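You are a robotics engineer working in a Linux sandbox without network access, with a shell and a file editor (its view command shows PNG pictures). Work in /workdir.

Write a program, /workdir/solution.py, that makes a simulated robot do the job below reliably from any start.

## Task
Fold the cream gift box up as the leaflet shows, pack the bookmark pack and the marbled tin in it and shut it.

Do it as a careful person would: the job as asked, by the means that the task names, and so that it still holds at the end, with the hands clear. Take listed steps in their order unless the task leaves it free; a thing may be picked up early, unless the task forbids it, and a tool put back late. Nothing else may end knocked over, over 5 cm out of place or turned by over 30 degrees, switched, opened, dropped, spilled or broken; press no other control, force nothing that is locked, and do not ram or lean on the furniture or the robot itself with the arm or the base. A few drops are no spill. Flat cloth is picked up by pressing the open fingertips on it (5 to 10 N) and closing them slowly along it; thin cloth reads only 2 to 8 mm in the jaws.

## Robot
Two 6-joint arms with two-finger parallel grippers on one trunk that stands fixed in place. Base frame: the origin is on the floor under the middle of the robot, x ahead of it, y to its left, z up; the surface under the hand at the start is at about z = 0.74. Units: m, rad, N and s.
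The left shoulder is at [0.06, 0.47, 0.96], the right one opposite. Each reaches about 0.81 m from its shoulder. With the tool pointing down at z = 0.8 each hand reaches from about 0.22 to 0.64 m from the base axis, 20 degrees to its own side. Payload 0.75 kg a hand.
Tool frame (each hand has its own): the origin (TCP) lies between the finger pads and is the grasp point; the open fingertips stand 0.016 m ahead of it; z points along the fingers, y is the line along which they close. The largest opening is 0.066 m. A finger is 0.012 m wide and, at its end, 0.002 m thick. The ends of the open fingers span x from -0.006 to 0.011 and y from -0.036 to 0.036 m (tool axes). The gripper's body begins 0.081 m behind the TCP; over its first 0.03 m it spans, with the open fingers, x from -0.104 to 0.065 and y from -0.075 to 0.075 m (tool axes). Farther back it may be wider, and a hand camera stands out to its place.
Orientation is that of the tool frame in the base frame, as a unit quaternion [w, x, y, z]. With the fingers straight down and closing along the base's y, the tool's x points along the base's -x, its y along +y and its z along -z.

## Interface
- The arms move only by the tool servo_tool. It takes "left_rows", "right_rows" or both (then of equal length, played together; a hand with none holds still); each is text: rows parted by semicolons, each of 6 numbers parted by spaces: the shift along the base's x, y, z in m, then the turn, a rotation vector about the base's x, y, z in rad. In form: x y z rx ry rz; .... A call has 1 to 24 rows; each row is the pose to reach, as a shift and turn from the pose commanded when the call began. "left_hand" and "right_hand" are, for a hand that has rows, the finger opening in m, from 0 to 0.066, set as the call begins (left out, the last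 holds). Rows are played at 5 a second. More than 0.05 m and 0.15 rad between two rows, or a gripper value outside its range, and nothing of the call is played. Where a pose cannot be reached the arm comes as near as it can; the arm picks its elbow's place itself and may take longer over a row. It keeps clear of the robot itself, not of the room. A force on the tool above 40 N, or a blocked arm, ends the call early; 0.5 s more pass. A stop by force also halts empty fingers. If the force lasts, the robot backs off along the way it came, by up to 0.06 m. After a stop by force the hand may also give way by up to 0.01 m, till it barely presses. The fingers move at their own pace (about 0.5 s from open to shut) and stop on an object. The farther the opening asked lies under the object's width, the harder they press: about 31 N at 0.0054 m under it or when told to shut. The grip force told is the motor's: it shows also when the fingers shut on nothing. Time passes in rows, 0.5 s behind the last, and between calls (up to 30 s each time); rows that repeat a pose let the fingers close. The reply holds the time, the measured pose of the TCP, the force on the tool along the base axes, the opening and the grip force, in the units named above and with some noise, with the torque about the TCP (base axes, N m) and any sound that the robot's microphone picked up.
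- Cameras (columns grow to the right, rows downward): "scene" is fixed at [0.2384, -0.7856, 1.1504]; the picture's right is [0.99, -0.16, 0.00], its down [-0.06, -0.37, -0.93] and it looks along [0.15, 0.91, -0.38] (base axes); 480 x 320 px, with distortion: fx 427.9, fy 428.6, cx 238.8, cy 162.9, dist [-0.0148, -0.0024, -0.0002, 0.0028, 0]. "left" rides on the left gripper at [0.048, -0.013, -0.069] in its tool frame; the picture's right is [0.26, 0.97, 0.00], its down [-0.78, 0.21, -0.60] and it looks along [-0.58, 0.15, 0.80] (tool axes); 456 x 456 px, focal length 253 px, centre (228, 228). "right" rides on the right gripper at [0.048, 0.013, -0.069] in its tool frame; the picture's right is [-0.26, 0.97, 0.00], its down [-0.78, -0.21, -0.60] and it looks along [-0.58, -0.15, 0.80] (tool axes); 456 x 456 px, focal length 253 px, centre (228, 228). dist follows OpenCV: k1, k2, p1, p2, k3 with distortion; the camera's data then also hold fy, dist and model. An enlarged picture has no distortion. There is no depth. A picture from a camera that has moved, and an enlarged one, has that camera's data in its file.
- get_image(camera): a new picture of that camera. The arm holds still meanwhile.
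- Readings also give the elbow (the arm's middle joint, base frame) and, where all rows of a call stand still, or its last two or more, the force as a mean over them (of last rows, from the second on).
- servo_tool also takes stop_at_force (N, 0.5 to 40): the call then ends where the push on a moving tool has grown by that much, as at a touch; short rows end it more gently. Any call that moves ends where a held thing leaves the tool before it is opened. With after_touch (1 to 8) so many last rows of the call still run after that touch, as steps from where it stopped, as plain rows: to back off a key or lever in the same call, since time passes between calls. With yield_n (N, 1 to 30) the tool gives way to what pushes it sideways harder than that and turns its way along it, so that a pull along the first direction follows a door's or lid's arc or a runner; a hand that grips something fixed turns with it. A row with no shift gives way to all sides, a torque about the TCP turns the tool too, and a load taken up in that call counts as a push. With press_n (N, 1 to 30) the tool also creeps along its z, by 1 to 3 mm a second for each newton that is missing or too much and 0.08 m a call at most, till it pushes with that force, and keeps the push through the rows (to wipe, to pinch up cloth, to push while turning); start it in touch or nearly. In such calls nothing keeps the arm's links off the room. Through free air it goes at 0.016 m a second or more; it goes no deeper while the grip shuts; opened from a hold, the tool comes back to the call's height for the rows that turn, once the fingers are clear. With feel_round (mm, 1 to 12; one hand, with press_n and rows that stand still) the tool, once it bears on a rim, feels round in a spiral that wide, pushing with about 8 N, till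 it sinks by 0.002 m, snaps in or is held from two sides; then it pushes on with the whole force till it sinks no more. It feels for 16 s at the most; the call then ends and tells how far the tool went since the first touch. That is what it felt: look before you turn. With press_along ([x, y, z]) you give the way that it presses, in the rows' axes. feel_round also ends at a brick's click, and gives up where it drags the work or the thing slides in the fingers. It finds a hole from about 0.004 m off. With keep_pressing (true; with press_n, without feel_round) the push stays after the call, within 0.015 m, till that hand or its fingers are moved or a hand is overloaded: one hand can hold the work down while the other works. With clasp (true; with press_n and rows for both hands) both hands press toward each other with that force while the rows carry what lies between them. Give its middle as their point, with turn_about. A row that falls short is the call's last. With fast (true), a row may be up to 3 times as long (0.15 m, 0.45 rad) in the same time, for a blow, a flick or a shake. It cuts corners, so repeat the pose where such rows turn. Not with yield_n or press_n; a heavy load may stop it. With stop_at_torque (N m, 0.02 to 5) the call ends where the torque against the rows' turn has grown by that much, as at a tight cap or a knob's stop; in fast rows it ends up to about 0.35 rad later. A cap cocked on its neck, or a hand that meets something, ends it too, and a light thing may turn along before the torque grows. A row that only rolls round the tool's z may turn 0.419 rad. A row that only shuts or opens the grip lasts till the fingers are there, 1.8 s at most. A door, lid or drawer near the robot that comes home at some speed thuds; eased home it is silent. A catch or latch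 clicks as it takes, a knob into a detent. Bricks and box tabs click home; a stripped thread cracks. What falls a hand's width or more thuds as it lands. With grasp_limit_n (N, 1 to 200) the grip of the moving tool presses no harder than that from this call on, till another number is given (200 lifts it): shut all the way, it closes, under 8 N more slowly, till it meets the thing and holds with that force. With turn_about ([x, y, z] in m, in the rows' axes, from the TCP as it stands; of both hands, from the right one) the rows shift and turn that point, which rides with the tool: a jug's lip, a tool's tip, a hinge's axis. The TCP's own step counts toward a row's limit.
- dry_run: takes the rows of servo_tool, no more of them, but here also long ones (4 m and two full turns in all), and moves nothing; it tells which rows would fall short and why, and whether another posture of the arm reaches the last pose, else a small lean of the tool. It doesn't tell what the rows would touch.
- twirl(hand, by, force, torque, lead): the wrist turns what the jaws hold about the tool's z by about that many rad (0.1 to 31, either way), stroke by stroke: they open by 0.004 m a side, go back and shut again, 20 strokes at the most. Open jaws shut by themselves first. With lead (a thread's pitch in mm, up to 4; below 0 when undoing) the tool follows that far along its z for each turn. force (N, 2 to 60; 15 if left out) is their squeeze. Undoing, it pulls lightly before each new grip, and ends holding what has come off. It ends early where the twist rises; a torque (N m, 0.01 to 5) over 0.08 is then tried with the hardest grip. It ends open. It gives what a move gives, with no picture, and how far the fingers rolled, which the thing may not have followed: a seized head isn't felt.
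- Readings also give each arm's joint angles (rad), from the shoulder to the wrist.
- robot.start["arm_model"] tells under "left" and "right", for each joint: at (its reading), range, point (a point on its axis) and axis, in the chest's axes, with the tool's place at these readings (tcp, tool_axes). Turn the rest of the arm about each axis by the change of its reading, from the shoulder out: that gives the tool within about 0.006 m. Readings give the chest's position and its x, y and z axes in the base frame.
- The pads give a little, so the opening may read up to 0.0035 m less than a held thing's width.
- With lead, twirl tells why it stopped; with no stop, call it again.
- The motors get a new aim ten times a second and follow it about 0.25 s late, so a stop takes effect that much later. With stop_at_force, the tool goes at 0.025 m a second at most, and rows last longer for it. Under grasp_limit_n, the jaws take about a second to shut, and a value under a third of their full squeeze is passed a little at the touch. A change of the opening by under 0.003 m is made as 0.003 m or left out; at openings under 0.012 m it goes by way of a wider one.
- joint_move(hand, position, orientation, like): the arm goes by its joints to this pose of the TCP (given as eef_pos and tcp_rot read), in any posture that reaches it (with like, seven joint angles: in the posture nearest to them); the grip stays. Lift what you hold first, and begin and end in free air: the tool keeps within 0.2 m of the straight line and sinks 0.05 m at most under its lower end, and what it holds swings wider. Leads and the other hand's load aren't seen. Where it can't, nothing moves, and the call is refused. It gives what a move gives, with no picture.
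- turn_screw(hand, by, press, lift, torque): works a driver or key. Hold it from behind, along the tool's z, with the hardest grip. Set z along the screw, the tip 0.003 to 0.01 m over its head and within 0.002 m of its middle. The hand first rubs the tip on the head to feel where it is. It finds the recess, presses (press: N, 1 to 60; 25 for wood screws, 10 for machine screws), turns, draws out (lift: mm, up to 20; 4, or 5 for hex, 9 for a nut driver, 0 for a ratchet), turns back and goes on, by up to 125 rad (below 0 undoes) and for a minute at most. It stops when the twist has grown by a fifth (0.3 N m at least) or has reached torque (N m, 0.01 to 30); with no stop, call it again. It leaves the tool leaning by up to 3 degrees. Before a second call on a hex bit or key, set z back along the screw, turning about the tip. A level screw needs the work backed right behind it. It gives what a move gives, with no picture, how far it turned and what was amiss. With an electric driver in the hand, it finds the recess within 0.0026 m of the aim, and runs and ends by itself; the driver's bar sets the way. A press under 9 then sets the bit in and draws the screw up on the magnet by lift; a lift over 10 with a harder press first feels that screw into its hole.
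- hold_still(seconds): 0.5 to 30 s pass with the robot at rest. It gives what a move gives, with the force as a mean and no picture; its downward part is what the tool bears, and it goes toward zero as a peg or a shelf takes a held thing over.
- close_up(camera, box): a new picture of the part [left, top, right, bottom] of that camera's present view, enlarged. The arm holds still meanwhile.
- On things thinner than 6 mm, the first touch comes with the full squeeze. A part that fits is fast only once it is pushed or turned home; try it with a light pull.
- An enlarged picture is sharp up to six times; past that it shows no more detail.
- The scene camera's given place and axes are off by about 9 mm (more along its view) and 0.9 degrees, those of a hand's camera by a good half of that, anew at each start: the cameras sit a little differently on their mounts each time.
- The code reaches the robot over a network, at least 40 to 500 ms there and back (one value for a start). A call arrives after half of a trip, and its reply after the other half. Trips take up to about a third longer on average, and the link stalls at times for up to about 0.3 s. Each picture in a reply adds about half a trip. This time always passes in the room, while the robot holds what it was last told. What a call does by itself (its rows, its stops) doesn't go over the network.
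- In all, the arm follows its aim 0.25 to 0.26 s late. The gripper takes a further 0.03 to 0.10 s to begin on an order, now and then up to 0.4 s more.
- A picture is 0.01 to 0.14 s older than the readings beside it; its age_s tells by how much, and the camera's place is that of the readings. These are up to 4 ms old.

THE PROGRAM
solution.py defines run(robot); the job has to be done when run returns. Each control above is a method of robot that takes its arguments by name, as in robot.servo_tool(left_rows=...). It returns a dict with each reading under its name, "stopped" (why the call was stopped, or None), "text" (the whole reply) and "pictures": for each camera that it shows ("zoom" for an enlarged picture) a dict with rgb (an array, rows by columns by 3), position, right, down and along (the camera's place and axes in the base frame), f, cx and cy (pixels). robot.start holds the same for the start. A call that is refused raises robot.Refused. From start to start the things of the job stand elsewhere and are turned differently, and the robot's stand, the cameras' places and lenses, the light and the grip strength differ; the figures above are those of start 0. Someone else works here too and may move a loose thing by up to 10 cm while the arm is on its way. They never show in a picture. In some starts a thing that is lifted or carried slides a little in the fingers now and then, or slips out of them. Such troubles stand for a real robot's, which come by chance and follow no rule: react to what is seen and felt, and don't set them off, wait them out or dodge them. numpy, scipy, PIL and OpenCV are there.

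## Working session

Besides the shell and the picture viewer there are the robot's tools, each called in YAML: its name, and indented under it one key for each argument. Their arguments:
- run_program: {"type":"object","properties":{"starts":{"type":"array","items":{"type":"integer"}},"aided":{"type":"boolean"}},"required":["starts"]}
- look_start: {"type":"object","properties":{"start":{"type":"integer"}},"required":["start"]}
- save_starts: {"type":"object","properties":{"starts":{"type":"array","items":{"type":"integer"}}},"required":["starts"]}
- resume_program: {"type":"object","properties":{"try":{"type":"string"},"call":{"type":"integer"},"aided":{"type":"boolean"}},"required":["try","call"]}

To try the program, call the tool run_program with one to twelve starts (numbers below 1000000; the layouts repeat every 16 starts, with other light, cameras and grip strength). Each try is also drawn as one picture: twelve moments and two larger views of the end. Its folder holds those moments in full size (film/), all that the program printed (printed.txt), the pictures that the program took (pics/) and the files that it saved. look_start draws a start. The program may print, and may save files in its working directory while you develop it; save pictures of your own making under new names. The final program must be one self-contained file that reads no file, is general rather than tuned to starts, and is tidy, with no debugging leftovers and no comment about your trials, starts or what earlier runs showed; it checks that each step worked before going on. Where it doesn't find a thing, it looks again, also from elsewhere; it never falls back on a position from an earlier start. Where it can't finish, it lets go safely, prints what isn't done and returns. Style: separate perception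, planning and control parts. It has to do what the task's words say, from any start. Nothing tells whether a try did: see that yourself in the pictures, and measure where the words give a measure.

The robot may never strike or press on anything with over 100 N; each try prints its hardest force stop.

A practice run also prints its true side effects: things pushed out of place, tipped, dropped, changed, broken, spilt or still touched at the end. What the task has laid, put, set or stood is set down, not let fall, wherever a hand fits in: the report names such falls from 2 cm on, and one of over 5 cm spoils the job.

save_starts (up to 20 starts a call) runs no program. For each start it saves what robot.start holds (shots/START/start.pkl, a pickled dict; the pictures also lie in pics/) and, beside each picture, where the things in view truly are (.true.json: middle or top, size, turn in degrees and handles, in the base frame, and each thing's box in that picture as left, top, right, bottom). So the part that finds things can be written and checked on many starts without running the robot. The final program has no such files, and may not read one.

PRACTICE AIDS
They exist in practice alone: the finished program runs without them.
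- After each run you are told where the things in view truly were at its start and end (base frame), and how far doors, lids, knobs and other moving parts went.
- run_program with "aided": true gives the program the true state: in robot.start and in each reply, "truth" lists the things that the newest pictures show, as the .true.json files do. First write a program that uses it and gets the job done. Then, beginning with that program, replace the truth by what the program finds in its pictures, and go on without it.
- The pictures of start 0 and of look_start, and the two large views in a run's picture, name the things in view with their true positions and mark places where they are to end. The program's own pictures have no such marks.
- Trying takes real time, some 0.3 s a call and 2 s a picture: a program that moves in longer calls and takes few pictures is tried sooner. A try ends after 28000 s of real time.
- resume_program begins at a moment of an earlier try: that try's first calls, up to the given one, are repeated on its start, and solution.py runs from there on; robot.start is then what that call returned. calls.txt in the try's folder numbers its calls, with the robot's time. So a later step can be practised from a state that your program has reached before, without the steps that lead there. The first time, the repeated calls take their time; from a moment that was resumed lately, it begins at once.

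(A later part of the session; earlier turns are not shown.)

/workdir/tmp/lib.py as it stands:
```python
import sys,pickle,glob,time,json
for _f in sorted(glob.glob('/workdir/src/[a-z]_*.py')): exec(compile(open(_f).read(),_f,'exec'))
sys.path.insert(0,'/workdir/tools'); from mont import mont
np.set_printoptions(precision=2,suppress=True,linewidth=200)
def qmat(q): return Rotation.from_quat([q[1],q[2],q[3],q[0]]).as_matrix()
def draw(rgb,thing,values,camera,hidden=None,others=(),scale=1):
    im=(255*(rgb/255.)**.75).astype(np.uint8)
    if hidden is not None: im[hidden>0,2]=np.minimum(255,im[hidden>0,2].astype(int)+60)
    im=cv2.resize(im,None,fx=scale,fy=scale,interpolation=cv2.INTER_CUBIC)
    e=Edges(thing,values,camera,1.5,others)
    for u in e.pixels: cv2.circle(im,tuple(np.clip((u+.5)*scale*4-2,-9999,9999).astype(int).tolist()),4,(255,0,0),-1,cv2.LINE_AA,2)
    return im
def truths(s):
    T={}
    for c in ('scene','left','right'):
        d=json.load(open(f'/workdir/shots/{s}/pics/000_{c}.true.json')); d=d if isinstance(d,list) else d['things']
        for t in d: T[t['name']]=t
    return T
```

run_program:
  starts: [12,1,7,10]
  aided: true

```text
start 12: the program ran to its end; ended at 141 s after 97 calls; force stops 0; side effects: none; picture: runs/059_start12/film.png
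truly, at the start (base frame, m): cream gift box middle [0.387, 0.029, 0.741], turned 2.0 degrees; bookmark pack middle [0.295, -0.261, 0.749], turned -161.0 degrees; cream gift box inside top [0.387, 0.031, 0.743], turned 2.0 degrees; marbled tin middle [0.39, -0.251, 0.75], turned 44.0 degrees; cream gift box back wall middle [0.384, 0.119, 0.741], turned to -0.0 degrees (shut 90.0, open 0.0); cream gift box left back ear middle [0.269, 0.115, 0.741], turned to 0.0 degrees (shut 90.0, open 0.0); cream gift box left side middle [0.272, 0.026, 0.741], turned to 0.0 degrees (shut 90.0, open 0.0); cream gift box lid middle [0.382, 0.204, 0.741], turned to -0.0 degrees (shut 90.0, open 0.0); cream gift box left lid wing middle [0.277, 0.204, 0.741], turned to 0.0 degrees (shut 90.0, open 0.0); cream gift box front wall middle [0.389, -0.061, 0.741], turned to -0.0 degrees (shut 90.0, open 0.0); cream gift box right back ear middle [0.499, 0.122, 0.741], turned to 0.0 degrees (shut 90.0, open 0.0); cream gift box left front ear middle [0.274, -0.067, 0.741], turned to -0.0 degrees (shut 90.0, open 0.0); cream gift box right side middle [0.502, 0.032, 0.741], turned to 0.0 degrees (shut 90.0, open 0.0); cream gift box inner wall middle [0.391, -0.115, 0.741], turned to 0.0 degrees (shut 90.0, open 0.0); cream gift box wall top middle [0.39, -0.088, 0.741], turned to -0.0 degrees (shut 90.0, open 0.0); cream gift box right lid wing middle [0.486, 0.21, 0.741], turned to 0.0 degrees (shut 90.0, open 0.0)
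truly, at the end (base frame, m): cream gift box middle [0.388, 0.131, 0.742], turned -1.0 degrees; bookmark pack middle [0.295, -0.261, 0.749], turned -161.0 degrees; cream gift box inside top [0.388, 0.133, 0.743], turned -1.0 degrees; marbled tin middle [0.39, -0.251, 0.75], turned 44.0 degrees; cream gift box left lid wing middle [0.286, 0.31, 0.742], turned to 0.6 degrees (shut 90.0, open 0.0); cream gift box lid middle [0.39, 0.306, 0.741], turned to 0.0 degrees (shut 90.0, open 0.0); cream gift box back wall middle [0.389, 0.221, 0.742], turned to -0.0 degrees (shut 90.0, open 0.0); cream gift box left back ear middle [0.274, 0.222, 0.742], turned to 0.0 degrees (shut 90.0, open 0.0); cream gift box lid flap middle [0.391, 0.387, 0.742], turned to 0.7 degrees (shut 90.0, open 0.0); cream gift box left side middle [0.273, 0.132, 0.742], turned to 0.0 degrees (shut 90.0, open 0.0); cream gift box right lid wing middle [0.495, 0.308, 0.742], turned to 0.6 degrees (shut 90.0, open 0.0); cream gift box right back ear middle [0.504, 0.219, 0.742], turned to 0.2 degrees (shut 90.0, open 0.0); cream gift box right side middle [0.503, 0.13, 0.742], turned to 0.2 degrees (shut 90.0, open 0.0); cream gift box front wall middle [0.387, 0.041, 0.742], turned to -0.0 degrees (shut 90.0, open 0.0); cream gift box left front ear middle [0.272, 0.04, 0.742], turned to 0.1 degrees (shut 90.0, open 0.0); cream gift box wall top middle [0.387, 0.014, 0.741], turned to 0.0 degrees (shut 90.0, open 0.0)
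truly, parts that move: cream gift box back wall turns from 90 (shut) to 0 (open) degrees: -0 at the start, -0 to -0 on the way, -0 at the end; cream gift box left back ear turns from 90 (shut) to 0 (open) degrees: 0 at the start, 0 to 0 on the way, 0 at the end; cream gift box left side turns from 90 (shut) to 0 (open) degrees: 0 at the start, 0 to 0 on the way, 0 at the end; cream gift box lid turns from 90 (shut) to 0 (open) degrees: -0 at the start, -0 to 0.1 on the way, 0 at the end; cream gift box left lid wing turns from 90 (shut) to 0 (open) degrees: 0 at the start, 0 to 0.6 on the way, 0.6 at the end; cream gift box front wall turns from 90 (shut) to 0 (open) degrees: -0 at the start, -0 to -0 on the way, -0 at the end; cream gift box right back ear turns from 90 (shut) to 0 (open) degrees: 0 at the start, 0 to 0.2 on the way, 0.2 at the end; cream gift box left front ear turns from 90 (shut) to 0 (open) degrees: -0 at the start, -0 to 0.1 on the way, 0.1 at the end
0 things @0-48 t70 [385.3  29.    1.9] 
1 room @48-48 t70 [385.3  29.    1.9] 
STOP 91 stopped in row 11 (left hand): the arm was blocked (upper arm on something outside); the commanded pose is now the measured one
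Trouble: stopped in row 11 (left hand): the arm was blocked (upper arm on something outside); the commanded pose is now the measured one
FAILED 2 lay the blank ready @ 97 stopped in row 11 (left hand): the arm was blocked (upper arm on something outside); the commanded pose is now the measured one

start 1: the program ran to its end; ended at 178 s after 114 calls; force stops 0; side effects: none; picture: runs/059_start1/film.png
truly, at the start (base frame, m): cream gift box middle [0.377, 0.007, 0.741], turned -35.0 degrees; bookmark pack middle [0.484, -0.275, 0.749], turned 56.0 degrees; cream gift box inside top [0.378, 0.009, 0.743], turned -35.0 degrees; marbled tin middle [0.303, -0.23, 0.75], turned -14.0 degrees; cream gift box left side middle [0.283, 0.074, 0.741], turned to 0.0 degrees (shut 90.0, open 0.0); cream gift box back wall middle [0.429, 0.081, 0.741], turned to -0.0 degrees (shut 90.0, open 0.0); cream gift box left back ear middle [0.335, 0.147, 0.741], turned to 0.0 degrees (shut 90.0, open 0.0); cream gift box front wall middle [0.325, -0.067, 0.741], turned to -0.0 degrees (shut 90.0, open 0.0); cream gift box wall top middle [0.309, -0.089, 0.741], turned to -0.0 degrees (shut 90.0, open 0.0); cream gift box lid middle [0.478, 0.15, 0.741], turned to -0.0 degrees (shut 90.0, open 0.0); cream gift box left lid wing middle [0.395, 0.213, 0.741], turned to 0.0 degrees (shut 90.0, open 0.0); cream gift box right side middle [0.471, -0.059, 0.741], turned to 0.0 degrees (shut 90.0, open 0.0); cream gift box inner wall middle [0.294, -0.11, 0.741], turned to 0.0 degrees (shut 90.0, open 0.0); cream gift box right back ear middle [0.523, 0.014, 0.741], turned to 0.0 degrees (shut 90.0, open 0.0); cream gift box right front ear middle [0.418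, -0.135, 0.741], turned to -0.0 degrees (shut 90.0, open 0.0); cream gift box right lid wing middle [0.565, 0.092, 0.741], turned to 0.0 degrees (shut 90.0, open 0.0)
truly, at the end (base frame, m): cream gift box middle [0.38, 0.133, 0.741], turned -10.0 degrees; bookmark pack middle [0.484, -0.275, 0.749], turned 56.0 degrees; cream gift box inside top [0.38, 0.135, 0.743], turned -10.0 degrees; marbled tin middle [0.303, -0.23, 0.75], turned -14.0 degrees; cream gift box left back ear middle [0.282, 0.241, 0.742], turned to 0.1 degrees (shut 90.0, open 0.0); cream gift box left lid wing middle [0.308, 0.327, 0.742], turned to 0.6 degrees (shut 90.0, open 0.0); cream gift box back wall middle [0.396, 0.222, 0.741], turned to 0.0 degrees (shut 90.0, open 0.0); cream gift box lid middle [0.41, 0.306, 0.742], turned to -0.0 degrees (shut 90.0, open 0.0); cream gift box left side middle [0.267, 0.153, 0.742], turned to 0.2 degrees (shut 90.0, open 0.0); cream gift box lid flap middle [0.424, 0.385, 0.742], turned to 0.4 degrees (shut 90.0, open 0.0); cream gift box right lid wing middle [0.514, 0.29, 0.742], turned to 1.0 degrees (shut 90.0, open 0.0); cream gift box right back ear middle [0.509, 0.201, 0.742], turned to 0.1 degrees (shut 90.0, open 0.0); cream gift box right side middle [0.494, 0.113, 0.742], turned to 0.1 degrees (shut 90.0, open 0.0); cream gift box front wall middle [0.365, 0.044, 0.742], turned to 0.1 degrees (shut 90.0, open 0.0); cream gift box wall top middle [0.36, 0.018, 0.742], turned to 0.0 degrees (shut 90.0, open 0.0); cream gift box inner wall middle [0.355, -0.008, 0.742], turned to 0.0 degrees (shut 90.0, open 0.0)
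truly, parts that move: cream gift box left side turns from 90 (shut) to 0 (open) degrees: 0 at the start, 0 to 0.2 on the way, 0.2 at the end; cream gift box back wall turns from 90 (shut) to 0 (open) degrees: -0 at the start, -0 to 0.1 on the way, 0 at the end; cream gift box left back ear turns from 90 (shut) to 0 (open) degrees: 0 at the start, 0 to 0.1 on the way, 0.1 at the end; cream gift box front wall turns from 90 (shut) to 0 (open) degrees: -0 at the start, -0 to 0.1 on the way, 0.1 at the end; cream gift box wall top turns from 90 (shut) to 0 (open) degrees: -0 at the start, -0 to -0 on the way, 0 at the end; cream gift box lid turns from 90 (shut) to 0 (open) degrees: -0 at the start, -0.1 to -0 on the way, -0 at the end; cream gift box left lid wing turns from 90 (shut) to 0 (open) degrees: 0 at the start, 0 to 0.6 on the way, 0.6 at the end; cream gift box right side turns from 90 (shut) to 0 (open) degrees: 0 at the start, 0 to 0.1 on the way, 0.1 at the end
0 things @0-47 t81 [375.7   7.1 -35.1] 
1 room @47-47 t81 [375.7   7.1 -35.1] 
Trouble: the box does not slide
FAILED 2 lay the blank ready @ 114 the box does not slide

start 7: the program ran to its end; ended at 179 s after 133 calls; force stops 0; side effects: none; picture: runs/059_start7/film.png
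truly, at the start (base frame, m): cream gift box middle [0.532, 0.281, 0.741], turned -23.0 degrees; bookmark pack middle [0.537, -0.024, 0.749], turned -117.0 degrees; cream gift box inside top [0.533, 0.283, 0.743], turned -23.0 degrees; marbled tin middle [0.352, 0.087, 0.75], turned -172.0 degrees; cream gift box left side middle [0.426, 0.327, 0.741], turned to 0.0 degrees (shut 90.0, open 0.0); cream gift box left front ear middle [0.39, 0.242, 0.741], turned to -0.0 degrees (shut 90.0, open 0.0); cream gift box left back ear middle [0.462, 0.409, 0.741], turned to 0.0 degrees (shut 90.0, open 0.0); cream gift box left lid wing middle [0.507, 0.486, 0.741], turned to 0.0 degrees (shut 90.0, open 0.0); cream gift box front wall middle [0.496, 0.198, 0.741], turned to -0.0 degrees (shut 90.0, open 0.0); cream gift box wall top middle [0.486, 0.174, 0.741], turned to -0.0 degrees (shut 90.0, open 0.0); cream gift box back wall middle [0.568, 0.364, 0.741], turned to -0.0 degrees (shut 90.0, open 0.0); cream gift box inner wall middle [0.475, 0.149, 0.741], turned to -0.0 degrees (shut 90.0, open 0.0); cream gift box lid middle [0.601, 0.442, 0.741], turned to -0.0 degrees (shut 90.0, open 0.0); cream gift box right side middle [0.638, 0.236, 0.741], turned to 0.0 degrees (shut 90.0, open 0.0); cream gift box right front ear middle [0.601, 0.151, 0.741], turned to -0.0 degrees (shut 90.0, open 0.0); cream gift box right back ear middle [0.673, 0.318, 0.741], turned to 0.0 degrees (shut 90.0, open 0.0)
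truly, at the end (base frame, m): cream gift box middle [0.399, 0.14, 0.742], turned -4.0 degrees; bookmark pack middle [0.405, -0.29, 0.749], turned -91.0 degrees; cream gift box inside top [0.399, 0.142, 0.743], turned -4.0 degrees; marbled tin middle [0.506, -0.345, 0.75], turned -170.0 degrees; cream gift box left back ear middle [0.29, 0.237, 0.742], turned to 0.6 degrees (shut 90.0, open 0.0); cream gift box left lid wing middle [0.307, 0.325, 0.742], turned to 0.1 degrees (shut 90.0, open 0.0); cream gift box back wall middle [0.405, 0.23, 0.742], turned to -0.0 degrees (shut 90.0, open 0.0); cream gift box lid middle [0.411, 0.315, 0.741], turned to 0.0 degrees (shut 90.0, open 0.0); cream gift box left side middle [0.284, 0.148, 0.742], turned to 0.5 degrees (shut 90.0, open 0.0); cream gift box lid flap middle [0.416, 0.395, 0.742], turned to 0.5 degrees (shut 90.0, open 0.0); cream gift box right lid wing middle [0.515, 0.31, 0.742], turned to 0.6 degrees (shut 90.0, open 0.0); cream gift box right back ear middle [0.519, 0.222, 0.742], turned to 0.5 degrees (shut 90.0, open 0.0); cream gift box right side middle [0.513, 0.132, 0.742], turned to 0.4 degrees (shut 90.0, open 0.0); cream gift box front wall middle [0.392, 0.05, 0.742], turned to 0.1 degrees (shut 90.0, open 0.0); cream gift box wall top middle [0.39, 0.023, 0.742], turned to 0.0 degrees (shut 90.0, open 0.0); cream gift box inner wall middle [0.389, -0.003, 0.742], turned to -0.0 degrees (shut 90.0, open 0.0)
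truly, parts that move: cream gift box left side turns from 90 (shut) to 0 (open) degrees: 0 at the start, 0 to 0.6 on the way, 0.5 at the end; cream gift box left front ear turns from 90 (shut) to 0 (open) degrees: -0 at the start, -0 to 0.2 on the way, 0.2 at the end; cream gift box left back ear turns from 90 (shut) to 0 (open) degrees: 0 at the start, 0 to 0.6 on the way, 0.6 at the end; cream gift box left lid wing turns from 90 (shut) to 0 (open) degrees: 0 at the start, 0 to 0.1 on the way, 0.1 at the end; cream gift box front wall turns from 90 (shut) to 0 (open) degrees: -0 at the start, -0 to 0.1 on the way, 0.1 at the end; cream gift box wall top turns from 90 (shut) to 0 (open) degrees: -0 at the start, -0 to -0 on the way, 0 at the end; cream gift box back wall turns from 90 (shut) to 0 (open) degrees: -0 at the start, -0.1 to 0.1 on the way, -0 at the end; cream gift box inner wall turns from 90 (shut) to 0 (open) degrees: -0 at the start, -0 to -0 on the way, -0 at the end
0 things @0-48 t70 [521.8 283.2 -22.9] 
1 room @48-66 t105 [521.8 283.2 -22.9] 
Trouble: the box does not slide
FAILED 2 lay the blank ready @ 133 the box does not slide

start 10: the program ran to its end; ended at 437 s after 190 calls; force stops 0; side effects: none; picture: runs/059_start10/film.png
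truly, at the start (base frame, m): cream gift box middle [0.504, 0.131, 0.741], turned 164.0 degrees; bookmark pack middle [0.597, -0.312, 0.749], turned -127.0 degrees; cream gift box inside top [0.504, 0.129, 0.743], turned 164.0 degrees; marbled tin middle [0.619, -0.211, 0.75], turned 50.0 degrees; cream gift box right side middle [0.394, 0.163, 0.741], turned to 0.0 degrees (shut 90.0, open 0.0); cream gift box right back ear middle [0.369, 0.077, 0.741], turned to 0.0 degrees (shut 90.0, open 0.0); cream gift box right front ear middle [0.42, 0.252, 0.741], turned to -0.0 degrees (shut 90.0, open 0.0); cream gift box right lid wing middle [0.354, -0.011, 0.741], turned to 0.0 degrees (shut 90.0, open 0.0); cream gift box back wall middle [0.479, 0.044, 0.741], turned to -0.0 degrees (shut 90.0, open 0.0); cream gift box front wall middle [0.53, 0.218, 0.741], turned to -0.0 degrees (shut 90.0, open 0.0); cream gift box lid middle [0.456, -0.037, 0.741], turned to -0.0 degrees (shut 90.0, open 0.0); cream gift box wall top middle [0.537, 0.243, 0.741], turned to -0.0 degrees (shut 90.0, open 0.0); cream gift box inner wall middle [0.544, 0.269, 0.741], turned to 0.0 degrees (shut 90.0, open 0.0); cream gift box lid flap middle [0.433, -0.115, 0.741], turned to 0.0 degrees (shut 90.0, open 0.0); cream gift box left side middle [0.615, 0.099, 0.741], turned to 0.0 degrees (shut 90.0, open 0.0); cream gift box left back ear middle [0.59, 0.013, 0.741], turned to 0.0 degrees (shut 90.0, open 0.0)
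truly, at the end (base frame, m): cream gift box middle [0.489, 0.218, 0.741], turned 102.0 degrees; bookmark pack middle [0.597, -0.312, 0.749], turned -127.0 degrees; cream gift box inside top [0.488, 0.218, 0.743], turned 102.0 degrees; marbled tin middle [0.619, -0.211, 0.75], turned 50.0 degrees; cream gift box right lid wing middle [0.294, 0.285, 0.742], turned to 0.7 degrees (shut 90.0, open 0.0); cream gift box right back ear middle [0.378, 0.313, 0.742], turned to 1.2 degrees (shut 90.0, open 0.0); cream gift box lid middle [0.318, 0.183, 0.741], turned to -0.1 degrees (shut 90.0, open 0.0); cream gift box back wall middle [0.401, 0.2, 0.742], turned to 0.0 degrees (shut 90.0, open 0.0); cream gift box lid flap middle [0.239, 0.167, 0.741], turned to -0.0 degrees (shut 90.0, open 0.0); cream gift box right side middle [0.466, 0.331, 0.742], turned to 0.6 degrees (shut 90.0, open 0.0); cream gift box left lid wing middle [0.336, 0.08, 0.742], turned to 0.6 degrees (shut 90.0, open 0.0); cream gift box left back ear middle [0.424, 0.088, 0.742], turned to 0.7 degrees (shut 90.0, open 0.0); cream gift box right front ear middle [0.557, 0.349, 0.742], turned to 0.2 degrees (shut 90.0, open 0.0); cream gift box left side middle [0.512, 0.105, 0.742], turned to 0.5 degrees (shut 90.0, open 0.0); cream gift box front wall middle [0.578, 0.236, 0.742], turned to 0.0 degrees (shut 90.0, open 0.0); cream gift box wall top middle [0.604, 0.241, 0.742], turned to 0.0 degrees (shut 90.0, open 0.0)
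truly, parts that move: cream gift box right side turns from 90 (shut) to 0 (open) degrees: 0 at the start, 0 to 0.6 on the way, 0.6 at the end; cream gift box right back ear turns from 90 (shut) to 0 (open) degrees: 0 at the start, 0 to 1.3 on the way, 1.2 at the end; cream gift box right front ear turns from 90 (shut) to 0 (open) degrees: -0 at the start, -0 to 0.2 on the way, 0.2 at the end; cream gift box right lid wing turns from 90 (shut) to 0 (open) degrees: 0 at the start, 0 to 0.7 on the way, 0.7 at the end; cream gift box back wall turns from 90 (shut) to 0 (open) degrees: -0 at the start, -0 to 0.2 on the way, 0 at the end; cream gift box front wall turns from 90 (shut) to 0 (open) degrees: -0 at the start, -0 to 0.2 on the way, 0 at the end; cream gift box lid turns from 90 (shut) to 0 (open) degrees: -0 at the start, -0.5 to 0.1 on the way, -0.1 at the end; cream gift box wall top turns from 90 (shut) to 0 (open) degrees: -0 at the start, -0 to -0 on the way, 0 at the end
0 things @0-47 t84 [497.7 130.6 163.9] 
1 room @47-47 t84 [497.7 130.6 163.9] 
Trouble: the box does not slide
FAILED 2 lay the blank ready @ 190 the box does not slide
```

```bash
cd /workdir; sed -n '/STEP 2/,$p' runs/059_start1/log.txt | cut -c1-200 | head -40; echo; sed -n '/STEP 2/,$p' runs/059_start10/log.txt | cut -c1-200 | head -50; echo; sed -n '/STEP 2/,$p' runs/059_start12/log.txt | cut -c1-200 | tail -32
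```

```text
== STEP 2 lay the blank ready call 47
  48 t88 R n5 at [ 122.9 -249.   224.6] miss [0.8 4.  2.6] w66.0 F[2. 8. 1.] | 
  49 t90 R n3 at [ 121.9 -250.9  199.6] miss [-0.2  2.  -0.4] w66.0 F[-1.  1.  4.] | 
  50 t92 L n5 at [ -1.4 139.6  97.5] miss [-1.4 -0.4  1.4] w66.0 F[-9.  0.  1.] | 
  51 t93 L n3 at [ -1. 140.  75.] miss [-1. -0.  1.] w66.0 F[1. 0. 4.] | 
LOOK 52 l box ok=1 q=0.86 n=51 tries=1 cpu0.2 spot [376.6   6.8 -35.1] d[ 0.9 -0.2  0. ] bias [-0.3  0.1  0.9] err [-0.7 -0.4  0.1]
  53 t95 L n5 at [ -0.4 139.8   5.4] miss [-0.4 -0.2  1.4] w65.9 F[ 1.  0. 12.] | 
  54 t99 L n14 at [-138.9  224.2    5.7] miss [ 7.1 -7.   1.6] w65.3 F[ 8. -4. 10.] | 
  55 t101 L n4 at [ -1.8 148.9 105.8] miss [ 0.9 -0.6  1.7] w66.0 F[ 2. -1. -5.] | 
LOOK 56 l box ok=0 q=0.37 n=46 tries=1 cpu0.2 spot [389.6 119.4  -7.1] d[  4.  -11.2  -4.4] bias [-0.3  0.1  0.9] err [21.6 -0.6  6.1]
  57 t103 L n6 at [  0.5  69.1 206. ] miss [ 1.1  0.4 -0.6] w66.0 F[-8.  4. -2.] | 
  58 t105 L n3 at [ -0.5  69.  184.4] miss [ 0.2  0.4 -0.2] w66.0 F[ 1. -0.  4.] | 
LOOK 59 l box ok=1 q=0.90 n=182 tries=2 cpu0.9 spot [364.9 119.3 -13.4] d[-20.7 -11.2 -10.6] bias [-0.1  0.1  0.2] err [-3.1 -0.7 -0.2]
  60 t109 L n8 at [-1.  54.9 95.1] miss [-1.  -0.1 -0.9] w66.0 F[ 1. -0.  3.] | 
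  61 t110 L n3 at [-1.5 54.8 72.9] miss [-1.5 -0.2 -1.1] w66.0 F[ 0. -1.  5.] | 
LOOK 62 l box ok=1 q=0.84 n=60 tries=1 cpu0.2 spot [365.6 119.3 -13.3] d[ 0.7 -0.   0.1] bias [-0.3 -0.   0. ] err [-2.4 -0.7 -0.1]
  63 t112 L n5 at [-2.2 55.5  4.4] miss [-2.2  0.5  0.4] w65.9 F[-1.  1. 15.] | 
  64 t114 L n4 at [ 1.  65.2  4.8] miss [ -5.3 -14.1   0.7] w66.0 F[ 2. -7. 11.] | 
  65 t116 L n4 at [  6.7  69.3 104.6] miss [1.  1.  0.6] w66.0 F[ 0.  0. -6.] | 
LOOK 66 l box ok=1 q=0.87 n=79 tries=1 cpu0.2 spot [376.1 127.9 -10.5] d[-5.3  1.  -8.1] bias [ 0.4 -0.   0. ] err [-1.1 -0.6  0. ]
  67 t118 L n2 at [ 0.4 57.  95.5] miss [ 0.4  2.  -0.5] w66.0 F[-6.  4.  3.] | 
  68 t119 L n3 at [-0.3 57.  73.3] miss [-0.3  2.  -0.7] w66.0 F[0. 0. 3.] | 
LOOK 69 l box ok=1 q=0.82 n=60 tries=1 cpu0.2 spot [375.9 128.1 -10.6] d[-0.2  0.2 -0.1] bias [ 0.1 -0.1 -0. ] err [-1.3 -0.4 -0.1]
  70 t121 L n5 at [-1.  57.2  4.6] miss [-1.   2.2  0.5] w65.8 F[-3.  2. 15.] | 
  71 t123 L n4 at [-2.6 59.4  4.5] miss [-4.1 -8.9  0.5] w66.0 F[-2. -2. 15.] | 
  72 t125 L n4 at [  4.2  63.8 104.2] miss [-0.1 -1.6  0.2] w66.0 F[ 0. -0. -6.] | 
LOOK 73 l box ok=1 q=0.82 n=81 tries=1 cpu0.2 spot [377.1 128.8 -10.4] d[-5.9 -0.9 -8. ] bias [ 0.4  0.1 -0.2] err [-0.9 -0.7 -0. ]
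  74 t127 L n2 at [ 0.1 53.6 95.9] miss [ 0.1 -1.4 -0.2] w66.0 F[-6.  2.  2.] | 
  75 t128 L n3 at [-0.  55.  73.8] miss [-0.   0.  -0.2] w66.0 F[ 1. -1.  4.] | 
LOOK 76 l box ok=1 q=0.83 n=62 tries=1 cpu0.2 spot [376.7 128.9 -10.5] d[-0.3  0.1 -0.1] bias [ 0.2 -0.  -0.1] err [-1.3 -0.6 -0.1]
  77 t130 L n5 at [-1.9 56.4  4.3] miss [-1.9  1.4  0.3] w66.0 F[-2.  1. 15.] | 
  78 t132 L n3 at [-2.9 58.5  4.5] miss [-4.  -8.9  0.5] w66.0 F[ 1. -4. 14.] | 
  79 t134 L n4 at [  3.4  62.5 104. ] miss [ 0.1 -2.2 -0. ] w66.0 F[ 0. -0. -5.] | 
LOOK 80 l box ok=1 q=0.86 n=80 tries=1 cpu0.2 spot [378.7 129.6 -10.2] d[-5.8 -0.8 -8.2] bias [0.4 0.1 0.2] err [-0.6 -0.4 -0.2]
  81 t136 L n2 at [ 1.2 54.7 95.6] miss [ 1.2 -0.3 -0.4] w66.0 F[-5.  2.  3.] | 
  82 t137 L n3 at [-0.4 56.8 73.3] miss [-0.4  1.8 -0.8] w66.0 F[ 1. -0.  4.] | 
LOOK 83 l box ok=1 q=0.87 n=59 tries=1 cpu0.2 spot [378.  129.6 -10.3] d[-0.6  0.  -0.1] bias [ 0.3 -0.   0.2] err [-1.2 -0.4 -0.2]
  84 t139 L n5 at [ 0.3 57.5  4.8] miss [0.3 2.5 0.8] w65.8 F[-3.  2. 13.] | 
  85 t141 L n3 at [-1.6 59.6  5. ] miss [-1.7 -6.8  1. ] w66.0 F[ 1. -3. 12.] | 
  86 t142 L n4 at [  3.4  62.4 105.1] miss [ 0.4 -1.7  1. ] w66.0 F[ 0. -0. -6.] | 

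== STEP 2 lay the blank ready call 47
  48 t92 R n5 at [ 49.7 428.1 224.3] miss [-0.5 -3.3  2.3] w66.1 F[-5. -7. -0.] | 
  49 t93 R n3 at [ 51.3 430.2 199.7] miss [ 1.1 -1.2 -0.3] w66.1 F[ 0. -0.  4.] | 
  50 t96 L n6 at [ 2.5 57.  96.6] miss [2.5 2.  0.6] w66.1 F[ 8. -5.  0.] | 
  51 t97 L n3 at [-0.1 58.5 76.8] miss [-0.1  3.5  2.8] w66.1 F[-0. -0.  4.] | 
LOOK 52 l box ok=1 q=0.81 n=46 tries=1 cpu0.2 spot [497.6 129.9 164.2] d[-0.1 -0.7  0.2] bias [0.1 0.4 0.1] err [-6.9 -0.9  0.4]
  53 t100 L n5 at [ 1.8 57.3  4.8] miss [1.8 2.3 0.8] w65.8 F[ 2. -1. 11.] | 
  54 t105 L n24 at [ 96.2 -38.7   3.8] miss [ 5.2 34.4 -0.2] w66.1 F[-2.  5.  9.] | 
  55 t111 L n24 at [ 96.7 -55.    4. ] miss [ 5.7 18.1 -0.1] w65.5 F[10. -5. 15.] | 
  56 t117 L n24 at [ 91.8 -60.7   4.3] miss [ 0.8 12.3  0.3] w65.5 F[-5. -4. 13.] | 
  57 t121 L n15 at [ 93.5 -61.    3.6] miss [ 2.5 12.  -0.4] w65.8 F[-10.   7.   9.] | 
  58 t122 L n4 at [  6.1  70.4 102.1] miss [-1.1  2.1 -1.9] w66.1 F[ 2. -1. -5.] | 
LOOK 59 l box ok=0 q=0.13 n=69 tries=1 cpu0.2 spot [415.6 153.4   0.8] d[-5.9 -3.4  1.9] bias [0.1 0.4 0.1] err [ -28.9  -39.8 -156.7]
  60 t126 L n8 at [ -2.3  41.5 204.9] miss [-2.6  0.2 -1.7] w66.1 F[ 2. -2. -5.] | 
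  61 t127 L n3 at [  0.9  40.3 185.5] miss [ 0.6 -1.   0.9] w66.1 F[-1. -1.  2.] | 
LOOK 62 l box ok=0 q=0.21 n=199 tries=2 cpu0.9 spot [394.9  96.8 -26.7] d[-26.6 -60.  -25.6] bias [0.1 0.4 0.1] err [-49.6 -96.5 175.8]
  63 t132 L n11 at [ 95.7 143.9 310.5] miss [-16.6   7.3  -5.2] w66.1 F[20. -0.  4.] | 
  64 t133 L n3 at [113.7 137.4 292.1] miss [ 1.4  0.8 -1.6] w66.1 F[22. -2.  4.] | 
LOOK 65 l box ok=0 q=0.25 n=235 tries=3 cpu1.7 spot [424.9 227.4  65.9] d[ 3.5 70.6 67. ] bias [0.1 0.4 0.1] err [-19.6  34.1 -91.6]
  66 t138 L n9 at [-86.4 184.2 214.9] miss [-1.4  1.4  2.1] w66.1 F[ 7. -1. -0.] | 
  67 t139 L n3 at [-86.1 183.4 188.4] miss [-1.1  0.6 -2.5] w66.1 F[1. 0. 4.] | 
LOOK 68 l box ok=1 q=0.83 n=264 tries=3 cpu1.6 spot [440.3 196.  158. ] d[ 18.9  39.2 159.1] bias [0.2 0.2 0.3] err [-4.2  2.7  0.5]
  69 t145 L n11 at [ 4.5 55.5 93.8] miss [ 4.5  0.5 -1.2] w66.1 F[ 9. -3.  2.] | 
  70 t146 L n3 at [-0.5 55.7 73.9] miss [-0.5  0.7  0.9] w66.1 F[-1. -0.  4.] | 
LOOK 71 l box ok=1 q=0.84 n=54 tries=1 cpu0.2 spot [439.1 194.2 158.1] d[-1.3 -1.8  0.1] bias [0.7 1.  0.8] err [-5.4  0.9  0.6]
  72 t149 L n5 at [ 0.4 53.6  2.7] miss [ 0.4 -1.4 -0.3] w65.5 F[-2. -0. 13.] | 
  73 t154 L n24 at [10.9 23.4  2.2] miss [-9.  48.6 -0.8] w65.5 F[-4.  6. 10.] | 
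  74 t160 L n22 at [ 19.1 -16.8   2.3] miss [-0.8  8.4 -0.7] w66.1 F[-8.  5.  8.] | 
  75 t161 L n4 at [  0.9  64.7 103. ] miss [-2.   3.1  0. ] w66.1 F[ 0. -0. -5.] | 
LOOK 76 l box ok=0 q=0.06 n=73 tries=1 cpu0.1 spot [427.1 160.8   1.5] d[-1.4 -2.5  0.2] bias [0.7 1.  0.8] err [ -24.4 -100.2 -135.8]
  77 t164 L n3 at [-14.1  51.9 208.6] miss [-0.4 -3.4  2. ] w66.1 F[ 6. -5.  1.] | 
  78 t165 L n3 at [-15.3  53.3 183.6] miss [-1.7 -2.1 -0.9] w66.1 F[-1. -2.  3.] | 
LOOK 79 l box ok=0 q=0.12 n=189 tries=2 cpu0.8 spot [422.5 275.6  44.1] d[ -6.  112.3  42.7] bias [0.7 1.  0.8] err [-29.   14.6 -93.2]
  80 t170 L n15 at [-16.6 -22.4 157.4] miss [-21.1  21.6 -20.9] w66.1 F[ 14. -14.  -0.] | 
  81 t172 L n3 at [  3.9 -44.3 162.8] miss [-0.6 -0.3  6.6] w66.1 F[ 7. -6.  1.] | 
LOOK 82 l box ok=1 q=0.88 n=225 tries=3 cpu1.6 spot [447.3 260.4 137.2] d[ 18.8  97.1 135.8] bias [-0.2  0.1  0.8] err [-4.2 -0.6 -0.2]
  83 t177 L n8 at [-2.8 54.9 94. ] miss [-2.8 -0.1 -1. ] w66.1 F[-10.  -2.  -3.] | 
  84 t178 L n3 at [ 0.1 55.3 72.9] miss [ 0.1  0.3 -0.1] w66.1 F[-0.  0.  4.] | 
LOOK 85 l box ok=1 q=0.87 n=53 tries=1 cpu0.2 spot [446.5 260.1 137.5] d[-0.8 -0.3  0.3] bias [0.6 0.2 0.8] err [-5.  -0.9  0.1]
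  86 t181 L n5 at [ 1.4 55.7  2.1] miss [ 1.4  0.7 -0.9] w66.1 F[-4. -1. 12.] | 
  87 t186 L n24 at [-60.5 101.    2.7] miss [-48.9  63.9  -0.3] w65.8 F[ 4. -2. 12.] | 
  88 t192 L n24 at [-62.   92.3   3. ] miss [-50.4  55.3  -0. ] w65.5 F[-1. -4. 11.] | 
  89 t197 L n20 at [-16.5  54.1   2. ] miss [-5.  17.1 -1. ] w65.2 F[-9.  4. 11.] | 
  90 t199 L n4 at [  6.4  74.6 101.4] miss [-2.4  2.7 -1.6] w66.1 F[ 2. -0. -5.] | 
LOOK 91 l box ok=0 q=0.00 n=71 tries=1 cpu0.2 spot [418.9 152.9  -1.7] d[-0.  -0.5  0.1] bias [0.6 0.2 0.8] err [ -21.1  -96.6 -133.4]
  92 t201 L n3 at [-14.2  54.3 209.9] miss [-0.5 -0.3  3.3] w66.1 F[ 6. -5.  0.] | 
  93 t202 L n3 at [-13.7  53.8 184.4] miss [-0.  -0.8 -0.1] w66.1 F[1. 1. 3.] | 
LOOK 94 l box ok=0 q=0.15 n=223 tries=2 cpu0.8 spot [392.6 251.2  39.4] d[-26.3  97.7  41.2] bias [0.6 0.2 0.8] err [-47.4   1.7 -92.3]
  95 t208 L n16 at [103.8 143.3 300.6] miss [ -7.5   5.4 -15.1] w66.1 F[20. -0.  5.] | 
  96 t209 L n3 at [112.4 139.7 294.4] miss [1.2 1.8 0.7] w66.1 F[22. -1.  4.] | 

  68 t98 L n5 at [ -0.5 141.3   3.1] miss [-0.5  1.3  0.1] w65.9 F[-2.  1. 10.] | 
  69 t99 L n1 at [ -0.5 141.5   3.1] miss [-2.1 -8.9  0.1] w65.9 F[ 4. -8. 10.] | 
  70 t100 L n4 at [  3.  151.9 103.3] miss [1.4 1.7 0.3] w65.9 F[ 1.  0. -6.] | 
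LOOK 71 l box ok=1 q=0.88 n=89 tries=1 cpu0.2 spot [387.1 131.   -0.6] d[0.6 1.2 0.1] bias [-0.  -0.1  1.1] err [-1.4  0.  -0.1]
  72 t102 L n4 at [-56.6 138.9 222.5] miss [2.1 0.6 0.5] w65.9 F[-0. -1. -5.] | 
  73 t103 L n3 at [-57.9 139.1 199.4] miss [ 0.7  0.8 -0.6] w65.9 F[0. 0. 4.] | 
  74 t106 R n8 at [  3.2  -8.  280.6] miss [-4.2  1.3  3.1] w65.9 F[-10. -16.  -5.] | 
  75 t108 R n7 at [-26.9  -3.3 237. ] miss [-2.2 -0.5  0.3] w65.9 F[1. 2. 2.] | 
SIGHT 76 r True [386.1 131.3  -0.4] [388.5 131.1  -0.5]
  77 t112 R n16 at [-137.5 -151.9  267.9] miss [-0.   0.6  1.4] w65.9 F[ 2. 10. -0.] | 
  78 t114 R n6 at [-121.  -146.7  305.8] miss [-0.   0.1  1.7] w65.9 F[ 0.  2. -4.] | 
SIGHT 79 r True [386.2 131.2  -0.4] [388.5 131.   -0.6]
  80 t119 R n19 at [  34.  -144.   146.4] miss [-0.3 -0.2  1.2] w65.9 F[-7. -5.  3.] | 
  81 t120 R n5 at [   1.7 -135.8  152.5] miss [-0.8  0.2 -1. ] w65.9 F[ 7.  6. -7.] | 
SIGHT 82 r True [386.4 130.9  -0.4] [388.5 131.   -0.6]
  83 t123 R n7 at [ -53.7 -400.4  221.2] miss [-0.2  0.9 -0.8] w65.9 F[ 7.  5. -0.] | 
  84 t124 R n3 at [ -52.3 -402.1  198.3] miss [ 1.3 -0.8 -1.7] w65.9 F[ 1. -0.  4.] | 
  85 t125 L n5 at [  5.5  23.2 267.8] miss [-0.6  0.2  0.9] w65.9 F[-10.  10.  -5.] | 
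  86 t127 L n5 at [ 12.9  48.5 246.9] miss [1.  0.3 2.4] w65.9 F[-1. -1.  2.] | 
SIGHT 87 l True [386.  131.   -0.4] [388.5 131.   -0.6]
  88 t130 L n9 at [-94.5 191.6 173.2] miss [ 0.1 -0.   1.5] w65.9 F[ 6.  2. -2.] | 
  89 t131 L n3 at [-77.9 189.1 190.9] miss [-0.   0.7  1.1] w65.9 F[ 0.  3. -5.] | 
SIGHT 90 l True [386.3 131.2  -0.4] [388.4 131.1  -0.6]
  91 t134 L n21 at [-195.3  231.   191.3] miss [-51.6 123.8  -2.2] w65.9 F[ 2. -1. -0.] | 
STOP 91 stopped in row 11 (left hand): the arm was blocked (upper arm on something outside); the commanded pose is now the measured one
  92 t135 L n2 at [-195.   231.   200.8] miss [ 0.3 -0.  -2.5] w65.9 F[10. -4. -8.] | 
  93 t136 R n2 at [ -53.7 -403.8  207.4] miss [-0.5 -1.  -0.8] w65.9 F[-0.  1. -6.] | 
  94 t138 L n4 at [-58.8 138.1 219.8] miss [-1.4 -0.3 -2.2] w65.9 F[-4.  3. -3.] | 
  95 t139 L n3 at [-57.7 137.9 198.9] miss [-0.3 -0.4 -1.1] w65.9 F[1. 1. 4.] | 
  96 t140 R n2 at [ -53.8 -402.2  220.9] miss [-0.4 -0.6 -1.1] w65.9 F[ 1. -0. -5.] | 
  97 t141 R n3 at [ -53.9 -401.9  198.2] miss [-0.5 -0.3 -1.8] w65.9 F[1. 1. 4.] | 
FAILED 2 lay the blank ready @ 97 stopped in row 11 (left hand): the arm was blocked (upper arm on something outside); the commanded pose is now the measured one 
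```

```bash
cd /workdir; ls runs/059_start12 | tr '\n' ' '; sed -n 88,93p runs/059_start12/calls.txt | cut -c1-300; python3 - <<'EOF'
import sys; sys.path.insert(0,'/workdir/tmp')
from lib import *
for p in ([386-195,131+231,740+191],):
    print(p, np.linalg.norm(np.array(p[:2])-[60,470]))
EOF
```

```text
calls.txt ck00.pkl ck01.pkl ck02.pkl film film.png log.txt look053.pkl look057.pkl look060.pkl look064.pkl look067.pkl look071.pkl pics printed.txt solution.py 88 129.8 s servo_tool
89 131.0 s servo_tool
90 131.1 s get_image
91 134.2 s servo_tool
92 135.2 s servo_tool
93 136.2 s servo_tool
[191, 362, 931] 169.77926846349644
```

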